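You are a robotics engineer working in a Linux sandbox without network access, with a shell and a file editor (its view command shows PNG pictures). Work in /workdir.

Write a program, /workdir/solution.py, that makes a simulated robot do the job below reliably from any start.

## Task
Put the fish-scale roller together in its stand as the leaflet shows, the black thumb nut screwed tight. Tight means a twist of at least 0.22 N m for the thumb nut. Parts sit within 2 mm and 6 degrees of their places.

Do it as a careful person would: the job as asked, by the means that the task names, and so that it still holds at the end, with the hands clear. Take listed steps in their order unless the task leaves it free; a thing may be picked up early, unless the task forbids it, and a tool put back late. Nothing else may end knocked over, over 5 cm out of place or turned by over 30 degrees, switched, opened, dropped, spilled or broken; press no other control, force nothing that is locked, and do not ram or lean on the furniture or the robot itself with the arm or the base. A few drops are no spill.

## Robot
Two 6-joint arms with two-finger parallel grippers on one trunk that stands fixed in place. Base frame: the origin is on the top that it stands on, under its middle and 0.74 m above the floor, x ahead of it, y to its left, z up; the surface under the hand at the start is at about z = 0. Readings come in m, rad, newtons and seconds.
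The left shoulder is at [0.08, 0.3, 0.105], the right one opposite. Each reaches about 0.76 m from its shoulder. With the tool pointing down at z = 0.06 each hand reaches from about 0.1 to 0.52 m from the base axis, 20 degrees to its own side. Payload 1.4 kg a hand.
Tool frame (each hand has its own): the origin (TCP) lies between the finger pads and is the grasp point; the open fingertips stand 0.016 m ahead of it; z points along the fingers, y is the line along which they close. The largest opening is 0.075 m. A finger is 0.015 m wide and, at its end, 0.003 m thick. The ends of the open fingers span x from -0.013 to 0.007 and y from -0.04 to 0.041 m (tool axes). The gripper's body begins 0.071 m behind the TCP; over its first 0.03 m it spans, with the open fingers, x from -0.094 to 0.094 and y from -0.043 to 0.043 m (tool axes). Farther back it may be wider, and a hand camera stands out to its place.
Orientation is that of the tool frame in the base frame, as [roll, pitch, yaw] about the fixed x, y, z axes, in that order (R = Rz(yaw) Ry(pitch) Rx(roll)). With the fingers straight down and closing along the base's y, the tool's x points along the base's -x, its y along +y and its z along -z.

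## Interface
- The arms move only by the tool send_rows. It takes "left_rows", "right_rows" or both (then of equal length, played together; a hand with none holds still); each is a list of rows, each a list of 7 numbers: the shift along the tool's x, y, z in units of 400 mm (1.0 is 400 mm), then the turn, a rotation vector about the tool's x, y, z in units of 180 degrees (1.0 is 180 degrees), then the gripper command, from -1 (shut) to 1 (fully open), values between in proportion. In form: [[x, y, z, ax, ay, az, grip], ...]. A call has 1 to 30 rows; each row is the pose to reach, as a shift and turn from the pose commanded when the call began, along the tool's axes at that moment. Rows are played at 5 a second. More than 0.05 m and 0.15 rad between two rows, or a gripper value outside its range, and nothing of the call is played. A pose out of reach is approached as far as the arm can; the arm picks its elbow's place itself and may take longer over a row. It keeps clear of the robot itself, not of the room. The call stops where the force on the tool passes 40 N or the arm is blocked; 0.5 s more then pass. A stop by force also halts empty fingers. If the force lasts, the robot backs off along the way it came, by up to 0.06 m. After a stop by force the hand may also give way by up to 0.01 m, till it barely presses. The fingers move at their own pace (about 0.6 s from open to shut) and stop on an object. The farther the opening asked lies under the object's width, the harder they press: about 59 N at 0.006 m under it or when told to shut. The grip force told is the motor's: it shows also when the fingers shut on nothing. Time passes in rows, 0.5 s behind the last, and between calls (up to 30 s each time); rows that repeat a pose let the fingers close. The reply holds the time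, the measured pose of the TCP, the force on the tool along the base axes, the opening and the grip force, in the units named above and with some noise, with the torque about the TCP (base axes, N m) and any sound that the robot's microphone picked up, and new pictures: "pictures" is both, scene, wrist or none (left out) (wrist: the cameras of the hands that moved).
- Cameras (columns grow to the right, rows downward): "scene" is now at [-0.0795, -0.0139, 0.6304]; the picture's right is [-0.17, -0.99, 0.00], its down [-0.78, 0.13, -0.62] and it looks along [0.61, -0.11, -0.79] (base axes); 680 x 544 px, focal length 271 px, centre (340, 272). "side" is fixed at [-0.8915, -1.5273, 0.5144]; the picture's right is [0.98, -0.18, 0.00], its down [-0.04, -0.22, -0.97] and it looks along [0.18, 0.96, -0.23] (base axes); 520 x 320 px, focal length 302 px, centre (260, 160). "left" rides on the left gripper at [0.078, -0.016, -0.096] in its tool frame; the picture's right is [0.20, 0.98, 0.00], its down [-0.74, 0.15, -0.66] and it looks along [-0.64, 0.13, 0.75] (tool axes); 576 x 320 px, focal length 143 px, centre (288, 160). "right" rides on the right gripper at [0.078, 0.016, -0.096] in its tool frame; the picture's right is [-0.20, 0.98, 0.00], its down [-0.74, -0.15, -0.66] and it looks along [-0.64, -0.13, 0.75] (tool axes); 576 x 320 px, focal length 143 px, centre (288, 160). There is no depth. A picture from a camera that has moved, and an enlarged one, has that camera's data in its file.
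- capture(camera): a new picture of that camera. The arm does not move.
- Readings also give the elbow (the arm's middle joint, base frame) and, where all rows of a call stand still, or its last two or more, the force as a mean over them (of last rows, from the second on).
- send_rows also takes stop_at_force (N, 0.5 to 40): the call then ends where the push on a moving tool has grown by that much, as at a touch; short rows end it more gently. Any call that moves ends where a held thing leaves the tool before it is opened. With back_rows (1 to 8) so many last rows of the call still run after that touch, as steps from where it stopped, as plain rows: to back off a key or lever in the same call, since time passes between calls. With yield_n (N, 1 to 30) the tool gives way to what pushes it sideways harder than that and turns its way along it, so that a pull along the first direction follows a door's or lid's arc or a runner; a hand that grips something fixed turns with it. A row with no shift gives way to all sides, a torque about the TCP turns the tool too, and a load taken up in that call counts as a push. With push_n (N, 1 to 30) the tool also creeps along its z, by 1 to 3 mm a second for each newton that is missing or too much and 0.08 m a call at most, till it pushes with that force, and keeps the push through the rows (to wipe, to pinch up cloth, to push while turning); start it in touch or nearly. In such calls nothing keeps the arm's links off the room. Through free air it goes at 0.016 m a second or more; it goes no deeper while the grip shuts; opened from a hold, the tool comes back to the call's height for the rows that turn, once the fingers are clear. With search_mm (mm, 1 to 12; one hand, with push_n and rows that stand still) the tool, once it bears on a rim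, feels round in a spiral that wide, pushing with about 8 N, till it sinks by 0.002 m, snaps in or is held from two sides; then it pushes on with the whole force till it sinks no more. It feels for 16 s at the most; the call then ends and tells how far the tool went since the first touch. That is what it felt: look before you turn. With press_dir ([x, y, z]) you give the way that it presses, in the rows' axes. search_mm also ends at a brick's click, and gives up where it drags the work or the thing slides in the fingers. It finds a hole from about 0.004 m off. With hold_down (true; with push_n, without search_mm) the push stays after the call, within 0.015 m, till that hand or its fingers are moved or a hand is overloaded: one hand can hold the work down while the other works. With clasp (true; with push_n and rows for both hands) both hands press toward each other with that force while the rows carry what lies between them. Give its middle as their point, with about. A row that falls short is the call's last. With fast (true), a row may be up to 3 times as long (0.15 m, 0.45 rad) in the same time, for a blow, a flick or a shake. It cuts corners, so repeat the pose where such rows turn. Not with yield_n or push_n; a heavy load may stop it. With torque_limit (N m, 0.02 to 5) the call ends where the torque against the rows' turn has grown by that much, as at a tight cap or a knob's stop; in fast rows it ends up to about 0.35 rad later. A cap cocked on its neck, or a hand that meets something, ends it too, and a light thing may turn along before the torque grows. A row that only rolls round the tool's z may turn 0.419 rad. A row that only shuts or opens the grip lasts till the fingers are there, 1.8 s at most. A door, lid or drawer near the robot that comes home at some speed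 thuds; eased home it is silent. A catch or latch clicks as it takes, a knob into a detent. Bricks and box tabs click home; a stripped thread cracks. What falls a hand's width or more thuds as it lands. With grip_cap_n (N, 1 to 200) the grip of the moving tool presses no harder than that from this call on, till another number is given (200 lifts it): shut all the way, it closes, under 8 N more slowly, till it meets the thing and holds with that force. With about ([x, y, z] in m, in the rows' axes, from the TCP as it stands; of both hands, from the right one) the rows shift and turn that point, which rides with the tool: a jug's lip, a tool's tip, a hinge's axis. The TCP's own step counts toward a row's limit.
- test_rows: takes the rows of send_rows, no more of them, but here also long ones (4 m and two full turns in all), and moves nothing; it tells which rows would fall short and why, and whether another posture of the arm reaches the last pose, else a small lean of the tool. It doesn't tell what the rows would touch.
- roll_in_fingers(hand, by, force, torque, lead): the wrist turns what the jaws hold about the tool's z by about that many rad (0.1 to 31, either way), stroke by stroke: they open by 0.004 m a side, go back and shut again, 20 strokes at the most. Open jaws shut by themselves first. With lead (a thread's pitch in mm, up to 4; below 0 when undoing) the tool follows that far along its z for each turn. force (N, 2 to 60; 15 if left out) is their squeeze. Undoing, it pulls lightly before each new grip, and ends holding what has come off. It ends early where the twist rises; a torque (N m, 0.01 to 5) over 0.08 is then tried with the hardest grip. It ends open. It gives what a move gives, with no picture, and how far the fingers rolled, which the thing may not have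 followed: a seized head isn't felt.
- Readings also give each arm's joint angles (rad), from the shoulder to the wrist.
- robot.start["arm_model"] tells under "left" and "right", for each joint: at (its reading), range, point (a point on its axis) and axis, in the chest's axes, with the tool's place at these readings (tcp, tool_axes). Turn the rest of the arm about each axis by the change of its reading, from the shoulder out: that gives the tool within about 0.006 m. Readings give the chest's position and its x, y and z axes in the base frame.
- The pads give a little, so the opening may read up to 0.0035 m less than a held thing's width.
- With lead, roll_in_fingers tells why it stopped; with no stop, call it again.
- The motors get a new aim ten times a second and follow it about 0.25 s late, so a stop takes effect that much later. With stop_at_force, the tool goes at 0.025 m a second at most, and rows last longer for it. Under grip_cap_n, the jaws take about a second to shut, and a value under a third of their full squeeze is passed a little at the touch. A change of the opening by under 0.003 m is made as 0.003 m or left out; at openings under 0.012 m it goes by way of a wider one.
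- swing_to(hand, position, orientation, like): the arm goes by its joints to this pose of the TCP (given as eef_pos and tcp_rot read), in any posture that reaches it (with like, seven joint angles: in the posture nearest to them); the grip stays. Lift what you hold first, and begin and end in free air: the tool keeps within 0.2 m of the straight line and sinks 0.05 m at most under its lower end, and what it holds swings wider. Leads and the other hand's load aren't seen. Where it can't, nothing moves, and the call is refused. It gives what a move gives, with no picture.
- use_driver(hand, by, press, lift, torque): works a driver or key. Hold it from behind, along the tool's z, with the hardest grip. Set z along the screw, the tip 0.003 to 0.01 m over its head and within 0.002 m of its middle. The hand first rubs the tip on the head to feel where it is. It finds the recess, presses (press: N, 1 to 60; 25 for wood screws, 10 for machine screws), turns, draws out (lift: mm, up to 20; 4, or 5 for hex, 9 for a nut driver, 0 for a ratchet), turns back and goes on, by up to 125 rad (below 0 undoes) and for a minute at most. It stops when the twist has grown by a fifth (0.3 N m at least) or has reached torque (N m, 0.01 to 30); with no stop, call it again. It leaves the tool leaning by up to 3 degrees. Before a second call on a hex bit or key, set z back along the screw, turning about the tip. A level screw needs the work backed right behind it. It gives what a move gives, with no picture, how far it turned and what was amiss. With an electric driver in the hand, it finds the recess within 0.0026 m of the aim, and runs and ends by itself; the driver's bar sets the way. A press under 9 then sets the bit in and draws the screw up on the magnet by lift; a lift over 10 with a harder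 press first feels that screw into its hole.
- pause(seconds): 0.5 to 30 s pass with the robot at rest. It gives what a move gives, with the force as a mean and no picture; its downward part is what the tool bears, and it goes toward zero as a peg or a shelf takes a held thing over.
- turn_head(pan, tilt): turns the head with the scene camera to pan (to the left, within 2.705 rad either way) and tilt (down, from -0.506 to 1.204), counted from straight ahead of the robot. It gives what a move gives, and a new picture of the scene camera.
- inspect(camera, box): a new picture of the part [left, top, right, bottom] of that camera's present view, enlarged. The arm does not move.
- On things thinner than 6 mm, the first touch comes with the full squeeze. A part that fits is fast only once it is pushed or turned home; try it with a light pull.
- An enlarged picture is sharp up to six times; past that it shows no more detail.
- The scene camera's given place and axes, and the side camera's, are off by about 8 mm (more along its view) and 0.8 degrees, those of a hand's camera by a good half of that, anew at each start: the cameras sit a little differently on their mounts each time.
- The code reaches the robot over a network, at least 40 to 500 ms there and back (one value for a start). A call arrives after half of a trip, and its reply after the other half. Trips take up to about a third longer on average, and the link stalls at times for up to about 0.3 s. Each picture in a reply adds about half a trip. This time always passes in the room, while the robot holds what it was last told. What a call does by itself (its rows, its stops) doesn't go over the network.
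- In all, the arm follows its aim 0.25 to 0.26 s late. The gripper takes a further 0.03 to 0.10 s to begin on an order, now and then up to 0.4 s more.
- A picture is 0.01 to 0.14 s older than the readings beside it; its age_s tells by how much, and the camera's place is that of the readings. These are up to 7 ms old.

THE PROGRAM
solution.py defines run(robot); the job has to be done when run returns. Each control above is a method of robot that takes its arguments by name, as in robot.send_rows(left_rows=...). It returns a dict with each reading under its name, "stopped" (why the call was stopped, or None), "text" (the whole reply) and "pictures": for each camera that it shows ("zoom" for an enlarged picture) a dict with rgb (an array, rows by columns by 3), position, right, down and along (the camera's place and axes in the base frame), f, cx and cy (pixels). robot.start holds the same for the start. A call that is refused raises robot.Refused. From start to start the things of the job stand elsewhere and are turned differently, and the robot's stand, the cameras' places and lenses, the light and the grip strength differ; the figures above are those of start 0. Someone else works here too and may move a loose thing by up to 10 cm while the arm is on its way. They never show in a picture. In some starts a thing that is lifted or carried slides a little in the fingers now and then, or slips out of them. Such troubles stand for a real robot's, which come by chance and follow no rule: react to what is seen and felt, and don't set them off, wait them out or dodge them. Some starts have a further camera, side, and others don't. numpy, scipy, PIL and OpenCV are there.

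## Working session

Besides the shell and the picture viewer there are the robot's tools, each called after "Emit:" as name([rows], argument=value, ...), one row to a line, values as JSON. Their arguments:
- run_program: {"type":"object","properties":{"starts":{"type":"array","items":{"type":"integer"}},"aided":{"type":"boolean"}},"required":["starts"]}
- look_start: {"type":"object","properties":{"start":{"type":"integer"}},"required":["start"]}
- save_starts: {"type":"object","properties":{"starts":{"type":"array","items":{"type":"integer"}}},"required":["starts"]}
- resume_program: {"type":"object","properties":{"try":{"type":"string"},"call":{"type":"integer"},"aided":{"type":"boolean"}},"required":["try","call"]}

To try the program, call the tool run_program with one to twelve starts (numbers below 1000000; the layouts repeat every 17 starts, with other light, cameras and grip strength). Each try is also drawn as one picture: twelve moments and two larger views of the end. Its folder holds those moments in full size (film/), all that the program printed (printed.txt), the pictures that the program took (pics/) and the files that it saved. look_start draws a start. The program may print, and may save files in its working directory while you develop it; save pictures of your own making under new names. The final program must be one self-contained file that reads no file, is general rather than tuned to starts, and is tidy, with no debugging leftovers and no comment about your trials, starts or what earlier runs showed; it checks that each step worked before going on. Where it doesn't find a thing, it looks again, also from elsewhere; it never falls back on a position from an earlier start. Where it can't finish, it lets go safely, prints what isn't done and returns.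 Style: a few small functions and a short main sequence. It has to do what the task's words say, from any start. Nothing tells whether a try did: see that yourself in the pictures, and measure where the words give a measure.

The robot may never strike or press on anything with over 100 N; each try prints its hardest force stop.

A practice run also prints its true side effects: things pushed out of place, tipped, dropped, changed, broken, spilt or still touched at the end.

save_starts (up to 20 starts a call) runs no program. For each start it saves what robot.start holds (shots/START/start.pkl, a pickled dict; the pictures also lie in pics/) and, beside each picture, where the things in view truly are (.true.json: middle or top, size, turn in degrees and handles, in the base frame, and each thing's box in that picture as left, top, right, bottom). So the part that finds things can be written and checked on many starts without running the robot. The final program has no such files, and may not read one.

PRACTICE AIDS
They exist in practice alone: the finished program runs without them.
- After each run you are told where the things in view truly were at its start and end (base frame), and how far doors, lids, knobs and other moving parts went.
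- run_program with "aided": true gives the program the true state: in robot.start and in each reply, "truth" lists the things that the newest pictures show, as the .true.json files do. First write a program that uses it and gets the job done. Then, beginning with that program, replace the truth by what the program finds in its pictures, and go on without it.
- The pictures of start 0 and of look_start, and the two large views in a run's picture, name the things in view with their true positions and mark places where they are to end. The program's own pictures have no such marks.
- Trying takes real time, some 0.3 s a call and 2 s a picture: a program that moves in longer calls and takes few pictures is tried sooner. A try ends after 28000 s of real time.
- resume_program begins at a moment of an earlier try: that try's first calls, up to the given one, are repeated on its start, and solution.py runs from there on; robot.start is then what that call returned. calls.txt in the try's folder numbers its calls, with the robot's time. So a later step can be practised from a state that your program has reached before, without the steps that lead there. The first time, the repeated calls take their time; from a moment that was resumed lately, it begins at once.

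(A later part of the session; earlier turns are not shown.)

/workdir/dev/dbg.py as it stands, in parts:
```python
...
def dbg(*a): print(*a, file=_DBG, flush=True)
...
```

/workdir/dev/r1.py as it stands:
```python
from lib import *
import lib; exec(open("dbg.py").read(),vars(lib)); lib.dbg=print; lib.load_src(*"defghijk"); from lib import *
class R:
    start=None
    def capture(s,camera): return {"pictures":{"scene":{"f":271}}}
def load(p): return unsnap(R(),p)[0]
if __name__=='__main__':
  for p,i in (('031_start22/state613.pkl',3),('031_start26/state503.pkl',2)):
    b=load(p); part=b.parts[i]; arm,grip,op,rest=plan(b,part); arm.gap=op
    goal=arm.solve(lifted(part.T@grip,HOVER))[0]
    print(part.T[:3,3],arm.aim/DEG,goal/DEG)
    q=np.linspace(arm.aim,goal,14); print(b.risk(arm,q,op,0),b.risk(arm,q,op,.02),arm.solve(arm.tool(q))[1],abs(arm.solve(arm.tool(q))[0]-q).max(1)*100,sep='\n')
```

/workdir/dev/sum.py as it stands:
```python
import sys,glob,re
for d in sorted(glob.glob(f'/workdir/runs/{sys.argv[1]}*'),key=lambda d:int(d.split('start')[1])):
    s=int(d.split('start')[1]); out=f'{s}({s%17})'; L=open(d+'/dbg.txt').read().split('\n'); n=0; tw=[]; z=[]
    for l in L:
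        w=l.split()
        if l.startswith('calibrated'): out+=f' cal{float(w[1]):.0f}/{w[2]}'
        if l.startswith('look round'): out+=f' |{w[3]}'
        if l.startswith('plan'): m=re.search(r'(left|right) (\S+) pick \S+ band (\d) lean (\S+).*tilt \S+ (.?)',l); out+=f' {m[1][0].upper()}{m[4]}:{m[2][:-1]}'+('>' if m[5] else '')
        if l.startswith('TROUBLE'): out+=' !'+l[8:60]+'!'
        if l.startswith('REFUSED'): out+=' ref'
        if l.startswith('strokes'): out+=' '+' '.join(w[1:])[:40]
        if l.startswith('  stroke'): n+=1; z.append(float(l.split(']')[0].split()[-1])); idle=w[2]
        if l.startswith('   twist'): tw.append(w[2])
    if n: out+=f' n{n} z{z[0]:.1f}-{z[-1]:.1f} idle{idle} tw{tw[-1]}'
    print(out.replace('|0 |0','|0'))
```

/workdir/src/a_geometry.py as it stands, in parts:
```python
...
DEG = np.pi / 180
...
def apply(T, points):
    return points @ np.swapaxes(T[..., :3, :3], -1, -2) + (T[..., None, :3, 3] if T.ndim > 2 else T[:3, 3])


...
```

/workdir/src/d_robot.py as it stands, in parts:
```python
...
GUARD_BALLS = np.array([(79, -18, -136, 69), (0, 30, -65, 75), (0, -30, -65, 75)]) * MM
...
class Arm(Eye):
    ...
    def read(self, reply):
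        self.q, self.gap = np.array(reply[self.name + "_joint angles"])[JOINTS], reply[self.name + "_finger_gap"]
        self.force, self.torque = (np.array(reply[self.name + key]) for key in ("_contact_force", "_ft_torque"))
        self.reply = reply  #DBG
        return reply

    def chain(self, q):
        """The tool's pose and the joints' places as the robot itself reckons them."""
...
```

```bash
cd /workdir/dev; python3 sum.py 032 | cut -c1-700; grep -c wriggle ../runs/032*/dbg.txt | sed 's/.*start//' | tr '\n' ' '; for s in 18 30; do grep -e twist -e stroke ../runs/032_start$s/dbg.txt | tail -22 | cut -c1-100; done
```

```text
18(1) |0 cal66/17 |0 L60:0.6 |1 R45:0.8 |2 R35:0.9 |3 R25:0.3 |4 R20:1.3 |5 R25:0.2 |6 R20:0.5 |7 left 17.0 [ 60. -56.] |7 n19 z172.0-164.4 idle0.04 tw0.59
19(2) |0 cal64/17 |0 R120:2.8> |0 R70:0.8 |1 R45:1.1 |2 R40:1.1 |3 L60:1.1 !that is out of reach! |3 ref !the arm cannot go that way! |3 L30:0.7 L30:0.7 |4 L30:1.0 L30:0.9 |5 L35:0.4 |6 L25:1.1 |7 left 32.0 [ 44. -40.] |6 L70:3.4> L35:2.8 !the thumb nut is not where it was! |6 R50:3.4> R60:2.9> R50:3.0> !the thumb nut is not seen in the fingers! |6 R70:3.2> L40:3.3> !the thumb nut is not where it was! |6 L25:1.7 !the thumb nut is not where it was! |6 R40:3.4> R45:4.3> R70:3.5> !the thumb nut is not where it was! |6 R-25:2.8> !the thumb nut is not where it was! |6 R60:2.9> L35:2.8 !the thumb nut is not where it was! |6 L25:1.7 !the thumb nut is not where it was! |6 R40:3.7 R45:5.5> R70:14.3> 
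21(4) |0 cal56/13 |0 L60:0.6 !stopped in row 10 (left hand): the held thing left t! |0 R110:3.8> !stopped in row 5 (right hand): the held thing left t! |0 R70:1.2 |1 R45:0.9 |2 R35:0.9 |3 R35:0.4 |4 L25:0.8 L20:0.8 |5 L20:0.4 |6 L25:0.8 |7 left 14.0 [ 56. -60.] |7 n19 z172.6-165.3 idle0.07 tw0.37
22(5) |0 cal60/17 |0 L60:0.5 |1 R45:1.0 |2 R30:1.0 |3 L20:0.5 |4 L25:1.0 ref !the arm cannot go that way! |4 L25:0.9 |5 L25:0.4 |6 L20:0.4 |7 left 8.0 [ 56. -60.] |7 n19 z172.1-164.6 idle0.03 tw0.39
23(6) |0 cal89/17 |0 R60:0.5 |1 R45:1.3 |2 R35:0.9 |3 L45:0.7 L25:0.5 ref !the arm cannot go that way! ref ref |3 |4 L35:0.4 |5 L20:0.3 |6 L25:0.6 |7 left 17.0 [ 60. -60.] |7 n18 z172.7-165.3 idle0.03 tw0.39
25(8) |0 cal63/17 |0 R80:1.0 |1 L45:0.9 |2 L35:0.9 |3 L20:0.2 |4 R60:1.4 |5 L30:0.4 |6 L20:0.4 |7 left 14.0 [ 60. -60.] |7 n18 z172.1-165.5 idle0.03 tw0.4
27(10) |0 cal56/17 |0 R60:0.6 |1 R45:1.0 |2 R30:0.9 |3 R30:0.5 |4 R30:1.1 |5 L25:0.5 |6 L20:0.5 |7 left 17.0 [ 56. -52.] |7 n20 z173.1-166.0 idle0.05 tw0.37
28(11) |0 cal51/17 |0 R70:0.5
29(12) |0 cal119/17 |0 R60:0.5 |1 R45:0.8 |2 R35:0.9 |3 L25:0.4 |4 L25:0.7 |5 L20:0.3 |6 L20:0.4 |7 left 11.0 [ 56. -60.] |7 n19 z171.6-165.0 idle0.03 tw0.44
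30(13) |0 cal67/17 |0 R60:0.5 |1 L45:1.1 |2 R30:1.2 |3 L40:0.3 |4 R-35:12.6> |4 L25:0.7 |5 R30:0.4 |6 L20:0.5 |7 left 17.0 [ 56. -56.] |7 n20 z172.2-165.1 idle0.03 tw0.38
31(14) |0 cal77/17 |0 R60:0.6 |1 L45:0.9 |2 R35:0.9 |3 L25:0.4 |4 R35:1.1 |5 L25:0.9 |6 L20:0.4 |7 left 23.0 [ 56. -52.] |7 n20 z172.0-166.2 idle0.04 tw0.39
33(16) |0 cal77/17 |0 L130:4.7> |0 L60:0.7 |1 L45:1.1 |2 R35:0.9 |3 L20:0.4 |4 L25:0.9 |5 L30:0.5 |6 R30:1.8 |7 left 17.0 [ 60. -60.] |7 n19 z173.2-166.3 idle0.06 tw0.42
18/dbg.txt:0 19/dbg.txt:0 21/dbg.txt:0 22/dbg.txt:0 23/dbg.txt:0 25/dbg.txt:10 27/dbg.txt:2 28/dbg.txt:0 29/dbg.txt:2 30/dbg.txt:6 31/dbg.txt:0 33/dbg.txt:0    twist 21 0.02 [ -6.   4.  -9.   7. -13. -13.] [-1.7  1.   0.3]
   twist 26 0.03 [ -6.   4. -11.  10. -10. -13.] [ 0.6 -3.3  3. ]
   twist 30 0.06 [ -3.  11. -14.  13.  -7. -13.] [-3.5  2.2  0.1]
  stroke 17 0.04 [142.95  57.1  165.32] 0.3
   twist 6 0.05 [ -9.  -3.  -4.  -4.  -7. -19.] [ 0.3 -0.7  0.4]
   twist 11 0.04 [ -9.  -5.  -1.  -7. -10. -16.] [-0.1 -0.9 -0.1]
   twist 16 0.05 [ -7.  -1.  -5.  -5. -11. -13.] [-0.4 -1.9  0.6]
   twist 21 0.07 [ -5.   9. -14.   6.  -8. -10.] [-0.3 -0.1 -1. ]
   twist 26 0.04 [ -8.   8. -13.  11. -10. -17.] [-1.   1.8  1. ]
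   twist 30 0.04 [ -3.  13. -19.  14.  -6. -12.] [-1.   2.5 -0.6]
  stroke 18 0.04 [143.05  56.68 164.41] 0.3
   twist 6 0.03 [ -7.  -0.  -3.  -6.  -9. -17.] [ 0.4 -2.8  2.6]
   twist 11 0.04 [ -6.   1.  -3.  -6.  -8. -13.] [-1.6 -1.4  1. ]
   twist 16 0.05 [ -6.   4.  -5.  -4. -11. -10.] [-0.7 -0.1 -0.5]
   twist 21 0.05 [ -1.   3.  -7.   1.  -8. -10.] [-0.3  0.6  0.2]
   twist 26 0.06 [ -6.   4.  -7.   3. -14. -12.] [-0.9 -0.1  0.1]
   twist 30 0.05 [ -5.   7. -11.   6. -13. -12.] [-1.8  3.3 -0.5]
  stroke 19 0.04 [143.33  56.91 164.45] 0.3
   twist 6 0.06 [ -5.  -5.  -0.  -8.  -9. -13.] [-0.1 -0.8  0.4]
   twist 11 0.08 [ -7.  -2.  -3.  -6. -14. -23.] [ 0.9 -3.1  2. ]
   twist 16 0.03 [ -9.   5. -10.   5. -16. -13.] [-0.3 -0.9  0.3]
   twist 21 0.59 [ -2.   5. -11.  17. -18. -69.] [-2.2  0.2 -0.1]
   twist 26 0.03 [ -3.  11. -18.  10.  -8.  -9.] [ 0.2 -0.6  2. ]
   twist 29 0.04 [ -3.   9. -16.  11.  -9. -11.] [-0.8 -1.1 -0.3]
  stroke 19 0.03 [236.49 148.19 165.58] 0.3
   twist 6 0.07 [ -3.   3. -12.  -2.  -7. -12.] [ 1.9 -2.1  2.5]
   twist 11 0.04 [-5.  1. -9.  1. -9. -9.] [ 1.1 -0.7 -0.3]
   twist 16 0.03 [ -2.   4. -14.   4.  -8.  -5.] [-1.2 -0.2  0.3]
   twist 21 0.06 [ -1.   8. -17.  10.  -9. -12.] [ 1.3 -1.6  0.8]
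   twist 26 0.08 [  0.   8. -17.  12. -10. -11.] [-2.3  0.  -0.1]
   twist 29 0.13 [  0.  10. -19.  15. -11. -16.] [-0.7 -0.4 -0.8]
  stroke 20 0.03 [236.48 148.81 165.12] 0.6
   twist 6 0.15 [  3.  -1.  -8.   9.  -7. -15.] [ 2.1 -2.3  1.8]
   twist 7 0.15 [ -2.   2. -11.   9. -12. -21.] [ 1.2 -2.3  1.7]
   twist 8 0.13 [ -1.   5. -14.  13. -11. -18.] [ 0.8 -2.6  0.2]
   twist 9 0.15 [  2.   3. -11.  11.  -6. -13.] [ 0.9 -2.4  1. ]
   twist 10 0.15 [ -2.   0.  -8.   9. -11. -22.] [ 2.6 -1.4  0.2]
   twist 11 0.17 [  0.   3. -11.  12.  -7. -15.] [ 2.2 -2.6  1.3]
   twist 12 0.17 [ -5.   1.  -9.  10. -12. -29.] [ 1.9 -1.5  1.2]
   twist 13 0.23 [ -5.  -0.  -7.   9. -12. -26.] [ 0.6 -1.4  0.9]
   twist 14 0.28 [  1.   2.  -9.  12.  -7. -23.] [ 1.1 -3.   1.3]
   twist 15 0.31 [ -1.   2.  -8.  12. -11. -32.] [ 1.6 -2.1  1.1]
   twist 16 0.35 [ -1.   1.  -9.  13. -10. -34.] [ 1.2 -2.4  0.4]
   twist 17 0.38 [  0.   2. -10.  14. -10. -39.] [ 0.8 -3.4  0.7]
```

```bash
cd /workdir/dev; tail -12 ../runs/032_start28/dbg.txt | cut -c1-150; cat ../src/e_*
```

```text
  measure stand right 1.00 0.79 [ 0.1  0.1  0.1 -0.5  0.6 -0.1] #28 t615 #29 t615
  line up [ 0.11 -0.07 -0.1  -0.72  1.49 -1.28] [-0.2 -2.3 -1.9]
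   ease [ -1. -13.  -3. -18.   4.  -2.] [-1.   0.8 -2.7] [-0.6  0.4 -0.7]
   ease [  1.  -4.  -8. -10.  -1.   0.] [ 0.9 -0.4  3.6] [-0.5 -1.3 -0.3]
  lower 0.024 [ 0.6  0.1 -0.2  0.9  1.1  3.7] [-0.5 -1.3 -0.3]
   ease [ 1. -7. -6. -7.  4. -0.] [0.2 0.9 2.7] [ 0.3 -0.9 -1. ]
  lower 0.011 [ 0.6  0.2  0.1 -0.7  1.7  2.8] [ 0.3 -0.9 -1. ]
   ease [-1. -4. -7. -9. -0.  0.] [-0.2  0.5  3.6] [-0.8 -8.8 -1. ]
  lower 0.0015 [ 0.6  0.1 -0.1 -0.6  1.2  3.7] [-0.8 -8.8 -1. ]
  measure handle right 0.81 0.66 [ -0.6  -0.2 -27.8   0.6  -3.7  -0.9] #30 t637
   ease [  1.   3. -19.   8.   4.  -2.] [-0.1  0.3  5.5] [-1.2 -4.4 -3.7]
  measure handle right 0.95 0.99 [-0.9  0.1 -0.1 -2.1 -5.2 -0.8] #31 t645
# ---------------------------------------------------------------- finding things

CELL = 3 * MM
TOP = np.stack(np.meshgrid(np.arange(-0.06, 0.9, CELL), np.arange(-0.48, 0.66, CELL)), axis=-1)  # the bench, as a map


def from_above(view, image, z):
    return sample(image, view.project(np.dstack([TOP, np.full(TOP.shape[:2], z)])))


def line_match(top, lines):
    """How well a map's grain runs along these lines, when they are laid at each of its cells."""
    pad = int(abs(lines[..., :2]).max() / CELL) + 2
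    stencil = np.zeros((2 * pad + 1, 2 * pad + 1, 2), np.float32)
    for a, b in lines[..., :2] / CELL + pad:
        twice = 2 * np.arctan2(*(b - a)[::-1])
        cv2.line(stencil, a.round().astype(int), b.round().astype(int), (-np.cos(twice), -np.sin(twice)))
    return cv2.matchTemplate(np.pad(top, ((pad, pad), (pad, pad), (0, 0))), stencil, cv2.TM_CCORR)


def find_upright(thing, view):
    """Tries every place and turn on the bench for a large thing. Gives its pose and how well it matches."""
    lines = np.concatenate(thing.shape.creases)
    lines = lines[lines[:, 0, 2] == lines[:, 1, 2]]
    maps, tries = {z: grain(from_above(view, view.lab, z), 1) for z in set(lines[:, 0, 2])}, []
    for yaw in np.arange(0, 2 * np.pi / thing.turns, 2.8 * CELL / np.linalg.norm(lines[..., :2], axis=2).max()):
        score = sum(line_match(top, apply(spin(Z, yaw), lines[lines[:, 0, 2] == z])) for z, top in maps.items())
        if thing.name == "leaflet":
            score *= unit(TOP + 1e-6) @ (-np.sin(yaw), np.cos(yaw)) > 0.7  # its print faces the robot
        tries.append((score.max(), pose(Z * yaw, [*TOP.reshape(-1, 2)[score.argmax()], 0])))
    tries.sort(key=lambda t: -t[0])
    fits = [fit(thing.shape, [view], T, (3, 2, 2), (0.004, 0.004, 0.05, 0.02, 0.02, 0.004)) for _, T in tries[:4]]
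    return max(fits, key=lambda f: f[1])[:2]


def bench_colour(view):
    near = np.c_[TOP[70:290:3, 45:170:3].reshape(-1, 2), np.zeros(74 * 42)]
    return np.median(sample(view.rgb, view.project(near[view.shows(near)])), axis=0)


def likeness(view, colour, plain):
    """How much each pixel looks like this colour, given as the logarithm of its ratio to the bench's colour."""
    ratio = np.log((cv2.GaussianBlur(view.rgb, (0, 0), 0.8) + 0.02) / (plain + 0.02))
    light = ratio.mean(2)
    tint = ratio - light[..., None]
    strength = np.linalg.norm(tint, axis=2) + 1e-6
    if isinstance(colour, str):
        return np.float32(np.clip((light if colour == "white" else -0.8 * light) / 0.25 - 0.6, 0, 1) * np.clip(3 - strength / 0.12, 0, 1))
    return np.float32(np.clip((tint @ unit(colour - np.mean(colour)) / strength - 0.8) / 0.12, 0, 1) * np.clip(strength / 0.15 - 0.8, 0, 1))


def blobs(part, view, plain, screens):
    """The places on the bench that look most like a patch of the part's colour and size, then those that look as round."""
    r = part.width / 2
    patch = from_above(view, likeness(view, part.colour, plain), 0.02)[..., 0]
    roundness = line_match(grain(from_above(view, view.lab, 0.02), 1), loop(circle(0.9 * r / MM, 0, 16)))
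    seen = (patch > 0) | (roundness > 0.4 * roundness.max())
    places = np.c_[TOP[seen], np.full(seen.sum(), 0.02)]
    seen[seen] = view.shows(places) & ~np.any([solid.hides(apply(inv(T), view.T[:3, 3]), apply(inv(T), places)) for solid, T in screens], axis=0)
    patch = cv2.GaussianBlur(patch * seen, (0, 0), 0.8 * r / CELL) - 1.5 * cv2.GaussianBlur(patch * seen, (0, 0), 2 * r / CELL)
    for score in (patch, roundness * seen):
        peaks = (score == cv2.dilate(score, np.ones((9, 9)))) & (score > 0.04)
        yield from (np.r_[at, 0.02] for at in TOP[peaks][np.argsort(-score[peaks])[:6]])


def attitudes(part):
    """Ways in which a part may stand, lean or lie."""
    long = part.points[:, 2].max() > 0.1
    leans = [(0, 1)] + ([(30, 16), (60, 32), (80, 36), (98, 36)] if long else [(20, 6), (40, 10), (65, 12), (90, 16)])
    return [spin(Z, way) @ spin(Y, lean * DEG) @ spin(Z, turn)
            for lean, ways in leans + [(180, 1)] * (part.turns == 8)
            for way in np.arange(ways) * 2 * np.pi / ways
            for turn in (np.arange(3) * 2 * np.pi / 3 / part.turns if part.turns else [0])]


def stands_out(part, view, T, alike):
    """How much more the part's body shows its colour than the surroundings do."""
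    rim = Shape(part.shape.solids[:1]).edges(view, T)[1]
    if len(rim) < 8:
        return 0.0
    *inside, outside = (sample(alike, rim.mean(0) + (rim - rim.mean(0)) * k).mean() for k in (0.7, 0.92, 1.35))
    return max(inside) - outside


def doubt(part, view, T):
    """What to take off a match: few parts lie on their side, and a ring seen edge-on looks like any corner."""
    facing = T[:3, 2] @ unit((T - view.T)[:3, 3])
    return 0.04 * tilt(T) + 0.17 * (abs(facing) < 0.3 and part.turns != 4)


def examine(part, view, at, plain, others):
    """Fits the part, however it lies, to what the view shows round a place. Gives its pose and how well it matches."""
    tries, pixel, alike = [], view.project(at), likeness(view, part.colour, plain)
    for A in attitudes(part):
        height = apply(A, part.middle)[2] - apply(A, part.points)[:, 2].min() + 0.008
        tries.append(slide(part.shape, view, shift(view.ground(pixel, height)) @ A @ shift(-part.middle), 0.012 + part.middle[2] / 2))
    tries.sort(key=lambda t: -t[1])
    fits = [fit(part.shape, [view], T, (6, 4, 3, 2, 2), (0.3, 0.3, 0.3, 0.015, 0.015, 0.015)) for T, _ in tries[:14]]
    fits = [(T, match * min(1, stands_out(part, view, T, alike) / 0.5)) for T, match, _ in fits
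            if -0.02 < apply(T, part.points)[:, 2].min() < 0.06
            and all(np.median(solid.distance(apply(inv(P) @ T, part.points))) > -0.002 for solid, P in others)]
    return max([(T, match - doubt(part, view, T)) for T, match in fits], key=lambda f: f[1], default=(None, 0.0))
```

```bash
cd /workdir/dev; grep -v -e twist -e ease ../runs/032_start19/dbg.txt | grep -B6 -A62 "^strokes" | grep -v "measure thumb nut left" | cut -c1-130 | head -60; grep twist ../runs/032_start19/dbg.txt | tail -12
```

```text
  measure stand scene 0.97 0.73 [ 0.   0.  -0.9 -1.3  8.1 -0. ] #192 t1345
  measure pan scene 0.83 1.00 [-0.1 -0.1  0.   0.  -0.  -1.8] #193 t1346
  measure thumb nut scene 0.88 0.99 [-0.3  0.4  6.5 -1.3 -0.8  1.7] #194 t1347
look round 932.9 7 [225. 206.  -0.] [ 328. -160.   -2.] [225. 206. 172.]
strokes left 32.0 [ 44. -40.]
  stroke 1 0.07 [231.74 195.98 167.07] 0.7
  stroke 2 0.07 [231.62 195.94 166.42] 0.6
  stroke 3 0.07 [231.9  196.59 166.7 ] 0.7
  stroke 4 0.07 [231.99 196.58 165.72] 0.7
  stroke 5 0.07 [232.07 196.14 165.84] 0.7
  stroke 6 0.07 [232.1  196.29 165.39] 0.7
  stroke 7 0.07 [232.06 195.5  164.92] 0.6
  stroke 8 0.07 [232.15 195.94 164.91] 0.6
  stroke 9 0.07 [232.24 196.33 164.73] 0.6
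  stroke 10 0.07 [232.2  196.37 163.93] 0.6
  stroke 11 0.07 [232.04 196.03 164.18] 0.6
  stroke 12 0.07 [232.37 196.28 163.56] 0.6
  stroke 13 0.07 [232.08 195.95 163.3 ] 0.6
  stroke 14 0.07 [232.14 196.27 163.26] 0.6
  stroke 15 0.07 [232.58 196.25 163.24] 0.7
  stroke 16 0.07 [231.92 195.78 162.77] 0.7
  stroke 17 0.07 [231.96 196.07 162.15] 0.7
  stroke 18 0.07 [232.33 195.77 162.02] 0.6
  stroke 19 0.07 [232.12 196.48 161.84] 0.6
  stroke 20 0.07 [232.01 195.69 162.03] 0.6
  stroke 21 0.07 [231.92 196.1  161.55] 0.7
  stroke 22 0.07 [231.99 196.05 160.61] 0.6
  stroke 23 0.07 [231.5  195.64 160.67] 0.5
  stroke 24 0.07 [230.89 195.82 160.48] 0.5
  stroke 25 0.07 [230.28 195.62 160.27] 0.5
  stroke 26 0.07 [230.12 196.37 159.83] 0.5
  stroke 27 0.07 [230.31 195.72 159.89] 0.6
  measure stand scene 1.00 0.66 [ 0.  -0.  -0.   0.1  0.  -0.1] #225 t3387
  measure pan scene 0.84 1.00 [-0.1 -0.1 -0.   0.   0.  -1.9] #226 t3388
  measure upper stitch disc scene 0.70 0.59 [-1.   0.7  0.  -2.1 -1.9  4.3] #227 t3389
  measure thumb nut scene 0.87 0.99 [ -0.6  -0.3   0.3   1.5 -12.1   6.5] #228 t3390
search thumb nut scene [ 39. -18.  20.] 0.32
   twist 22 0.03 [ -5.  -3.   4.  -7. -30. -16.] [-1.2  0.   0. ]
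   twist 6 0.02 [ -5. -13.   7. -21. -10. -10.] [ 0.5 -3.   1.4]
   twist 11 0.02 [ -2. -10.   7. -22. -17. -14.] [ 0.3 -2.6  4. ]
   twist 16 0.12 [ -4.   1.  -0. -12. -33. -20.] [-1.1 -0.4  0. ]
   twist 17 0.15 [ -2.  -5.   5. -14. -34. -22.] [-0.3 -0.8  0.2]
   twist 18 0.14 [ -1.  -1.   3. -12. -31. -17.] [-0.9 -0.3  0.5]
   twist 19 0.14 [  2.  -6.   6. -13. -30. -15.] [-0.9 -0.7 -0.9]
   twist 20 0.13 [ -1.  -4.   6. -10. -35. -22.] [-1.1  0.2  0.1]
   twist 21 0.14 [ -4.  -1.   6. -10. -39. -27.] [-1.3  0.1  1.3]
   twist 22 0.15 [ -3.  -5.   8. -10. -41. -23.] [-0.7 -0.7  1.1]
   twist 6 0.17 [  2.  -9.   7. -31. -13. -14.] [ 0.4 -2.3  2. ]
   twist 7 0.35 [ -3. -11.   8. -37. -27. -50.] [-0.5 -1.5  1. ]
```

```bash
cd /workdir/dev; grep -A22 "plan scale drum left 1.1" ../runs/032_start19/dbg.txt | grep -v "scene" | cut -c1-150; grep -h REFUSED ../runs/032*/dbg.txt | sed 's/would fall.*(row [0-9]*://; s/short by.*\[/[/'; grep -B9 -A3 -m1 REFUSED ../runs/032_start23/dbg.txt | cut -c1-130; python3 - <<'E'
import glob,re,collections,numpy as np
S=collections.defaultdict(list)
for f in glob.glob('../runs/03[12]*/dbg.txt'):
    L=open(f).read().split('\n'); n=0; first=False
    for i,l in enumerate(L):
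        if l.startswith('look round'): 
            if int(l.split()[3])<n: break
            n=int(l.split()[3])
        m=re.match(r'  measure (.*) (scene|left|right) (\S+) (\S+)',l)
        if m and m[1] not in('stand','pan'):
            kind='seat' if m[2]=='scene' and 'measure pan' in L[i-1] and n+(1)>0 else 'head' if m[2]=='scene' else 'hand'
            S[kind,m[1]].append(float(m[3]))
for k in sorted(S): print(k,len(S[k]),np.sort(S[k])[:6],np.median(S[k]))
E
grep "measure thumb nut [lr]" ../runs/032_start19/dbg.txt | tail -45 | awk '{printf "%s ",$5}'
```

```text
plan scale drum left 1.14 pick 0.58 band 0 lean 60 open 0.057 tilt 22 
  measure scale drum left 0.95 1.00 [-0.5 -1.3 -0.  -5.9  9.4 -1.7] #89 t875
   ease [-0. -2.  3. -1. -8. -1.] [ 1.3 -0.4  0.3] [-0.6  1.3 -0.3]
  measure scale drum left 1.00 0.99 [ 0.3  0.4 -0.   2.4 -1.9  1.9] #90 t877
   ease [ 2.  1. -5.  3. -7. -0.] [ 1.4  0.6 -0. ] [-0.4  0.7 -0.4]
  measure scale drum left 0.82 1.00 [-0.7 -0.9 -0.   0.   1.6 -0.4] #91 t881
  gripped 0.0429 [ 1.2 -0.9 -0.2] 35.0
   ease [ -3.   1.  -9.   0. -10.  -0.] [-1.1  1.3 -1.3] [-3.2  6.6 -3.3]
  measure scale drum left 0.84 0.89 [-0.9  0.7 -0.  -1.7 -4.6 -0.5] #92 t890
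  measure scale drum left 0.95 0.90 [ 2.   1.2  0.   0.8 -0.5 -4.3] #93 t899
  measure stand left 0.80 1.00 [-0.5 -2.7  0.1 -7.2 -8.4 -3. ] #94 t900 #95 t900
  line up [ 4.06  3.58 -0.   12.77 -7.42  8.24] [ 1.  -0.8  2.1]
TROUBLE that is out of reach
   ease [ 5. 10. -9.  8.  6. 11.] [-0.8  0.5 -0.6] [-0.8  0.8 -0.8]
  measure scale drum left 0.95 0.90 [-0.  0.  0. -0.  0. -0.] #96 t906
look round 573.4 3 [225. 207.  -0.] [ 330. -159.   -2.] [225. 207. 104.] None [ 135. -146.    5.] [350. -98.  16.] [116. -75.   3.]
  measure scale drum left 0.97 0.91 [ 1.2  1.9 -0.   1.1 -0.7 -5.2] #103 t925
REFUSED left hand  the arm would meet the robot's body; [ 80. -47. 137.  78. 154.  63.]
REFUSED left hand  the arm would meet the robot's body; [ 83.  34.  78.  42.  79. -25.]
REFUSED left hand  the arm would meet the other arm; [89. 30. 80. 44. 88.  1.]
REFUSED left hand  the arm would meet the other arm; [89. 30. 80. 44. 88.  1.]
REFUSED left hand  the arm would meet the robot's body; [86. 29. 88. 35. 87. -0.]
  measure scale drum left 0.77 1.00 [-0.6 -1.4  0.  -1.  -0.5  1.4] #75 t720
   ease [ 1.  1. -1. -5.  2.  2.] [0.1 0.7 1. ] [ 0.7  2.1 -0.7]
  measure scale drum left 0.76 1.00 [ 0.3  0.1 -0.   0.6  0.1 -0.9] #76 t724
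   ease [-1.  2. -3.  2.  1.  3.] [-0.4 -0.7  1.2] [ 0.8 -0.8  0.6]
  measure scale drum left 0.73 1.00 [ 0.2 -0.3 -0.   0.8 -0.   0.1] #77 t727
   ease [-0. -2. -3. -0.  1.  1.] [-0.3 -0.  -0.5] [ 1.   4.1 -0.9]
  measure scale drum left 0.90 1.00 [ 1.9  0.2  0.  -1.1  1.5  0.6] #78 t731
   ease [ 1.  1. -4. -4. -3. -0.] [0.8 1.  0. ] [-0.9 -1.1  0.5]
  gripped 0.044 [-0.1 -0.3 -0.2] 39.4
REFUSED left hand would fall short: row 7, 9, 11, 13, 15, 17, 19, 20, 21, 22, 23, 24 (row 7: the arm would meet the other arm; sho
TROUBLE the arm cannot go that way
REFUSED left hand would fall short: row 7, 9, 11, 13, 15, 17, 19, 20, 21, 22, 23, 24 (row 7: the arm would meet the other arm; sho
  measure scale drum left 0.93 1.00 [-0.  -0.  -0.   0.9  0.   0.7] #79 t740
('hand', 'handle') 510 [0.34 0.36 0.37 0.41 0.45 0.47] 0.9
('hand', 'lower stitch disc') 213 [0.78 0.79 0.8  0.8  0.8  0.81] 0.94
('hand', 'narrow spacer') 196 [0.46 0.58 0.67 0.67 0.68 0.7 ] 0.94
('hand', 'scale drum') 222 [0.16 0.16 0.17 0.73 0.73 0.76] 0.93
('hand', 'thumb nut') 441 [0.41 0.47 0.52 0.63 0.66 0.66] 0.91
('hand', 'upper stitch disc') 198 [0.81 0.82 0.83 0.83 0.83 0.83] 0.91
('hand', 'wide spacer') 218 [0.06 0.16 0.45 0.5  0.51 0.51] 0.92
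('head', 'lower stitch disc') 35 [0.87 0.88 0.88 0.88 0.88 0.89] 0.89
('head', 'narrow spacer') 66 [0.67 0.68 0.68 0.68 0.68 0.69] 0.71
('head', 'scale drum') 92 [0.28 0.6  0.61 0.63 0.63 0.63] 0.73
('head', 'thumb nut') 163 [0.41 0.57 0.57 0.57 0.59 0.59] 0.91
('head', 'upper stitch disc') 141 [0.85 0.85 0.85 0.85 0.86 0.86] 0.9
('head', 'wide spacer') 121 [0.58 0.58 0.59 0.61 0.62 0.62] 0.72
('seat', 'handle') 55 [0.28 0.46 0.49 0.57 0.62 0.67] 0.85
('seat', 'lower stitch disc') 31 [0.71 0.8  0.81 0.81 0.81 0.83] 0.88
('seat', 'narrow spacer') 29 [0.67 0.67 0.68 0.68 0.69 0.69] 0.79
('seat', 'scale drum') 26 [0.72 0.76 0.76 0.76 0.77 0.78] 0.81
('seat', 'thumb nut') 83 [0.77 0.78 0.79 0.8  0.8  0.8 ] 0.85
('seat', 'upper stitch disc') 23 [0.7  0.79 0.81 0.82 0.83 0.84] 0.86
('seat', 'wide spacer') 20 [0.68 0.71 0.72 0.74 0.76 0.77] 0.79
0.99 0.97 0.97 0.96 1.00 0.96 1.00 1.00 0.50 0.53 0.27 0.50 0.50 0.53 0.58 0.51 0.52 0.51 0.51 0.58 0.56 0.51 0.53 0.47 0.14 0.01 0.52 0.53 0.59 0.46 0.36 0.11 0.52 0.52 0.54 0.54 0.15 0.01 0.51 0.50 0.54 0.58 0.50 0.50 0.51 
```

```bash
cd /workdir/dev; cat > r2.py <<'E'
from r1 import *
b=load('031_start22/state613.pkl')
for f in glob.glob('../runs/03[12]*/dbg.txt'):
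  for l in open(f):
    if l.startswith('REFUSED') and l.strip().endswith(']'):
        arm=b.arms['right' in l[:20]]; q=np.radians([float(x) for x in l.split('[')[-1].strip()[:-1].split()])
        T,J=arm.chain(q); C=apply(T,np.r_[[[0,0,0]],GUARD_BALLS[:,:3]*(1,arm.side,1)])
        print(arm.name,(q/DEG).round(),(T[:3,3]*1000).round(),(np.linalg.norm(C[:,:2]-(.06,-.3*arm.side),axis=1)*1000).round(),'other' in l.split(';')[0])
E
python3 r2.py; grep -E "measure (wide|narrow) spacer [lr][a-z]* 0.[45]" ../runs/03[12]*/dbg.txt | cut -c9-120
```

```text
left [ 83.  34.  78.  42.  79. -25.] [ 106. -185.   54.] [124. 258. 158. 157.] False
right [ -2.   5. 133.  73.  82.  -3.] [ 151. -282.   44.] [590. 595. 634. 577.] False
left [ 83.  36.  76.  45.  80. -25.] [ 108. -180.   45.] [129. 259. 160. 159.] False
left [ 82.  28.  88.  31.  80. -15.] [ 110. -183.   60.] [127. 266. 171. 160.] False
left [ 80. -47. 137.  78. 154.  63.] [206. 234. 163.] [554. 524. 566. 508.] False
left [89. 30. 80. 44. 88.  1.] [  62. -169.   71.] [131. 262. 164. 162.] True
left [89. 30. 80. 44. 88.  1.] [  62. -169.   71.] [131. 262. 164. 162.] True
left [86. 29. 88. 35. 87. -0.] [  84. -167.   46.] [135. 266. 174. 162.] False
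031_start30/dbg.txt:  measure wide spacer right 0.51 0.99 [ 1.6  3.2  0.  -3.5 -1.   5.7] #120 t845
031_start30/dbg.txt:  measure wide spacer right 0.51 0.99 [-0.9  0.   0.   0.8  0.2 -0.2] #121 t847
031_start32/dbg.txt:  measure wide spacer right 0.58 0.99 [ 3.5 -1.3 -0.   5.4 -5.6  4.1] #114 t993
032_start21/dbg.txt:  measure narrow spacer right 0.58 0.52 [ 0.5 -1.9 -0.   0.1 -1.   0.2] #102 t861
032_start29/dbg.txt:  measure narrow spacer right 0.46 0.83 [ 0.   0.4  0.  -2.2 -1.8  3.6] #71 t659
032_start30/dbg.txt:  measure wide spacer right 0.45 0.99 [ 0.1 -0.3  0.  -0.3 -0.   4.7] #102 t782
032_start30/dbg.txt:  measure wide spacer right 0.50 0.99 [-4.9  2.4 -0.  -0.3 -1.4  1.9] #103 t786
032_start30/dbg.txt:  measure wide spacer right 0.59 0.96 [ 0.2 -5.5 -0.7  1.7  0.3 -4.3] #106 t799
```

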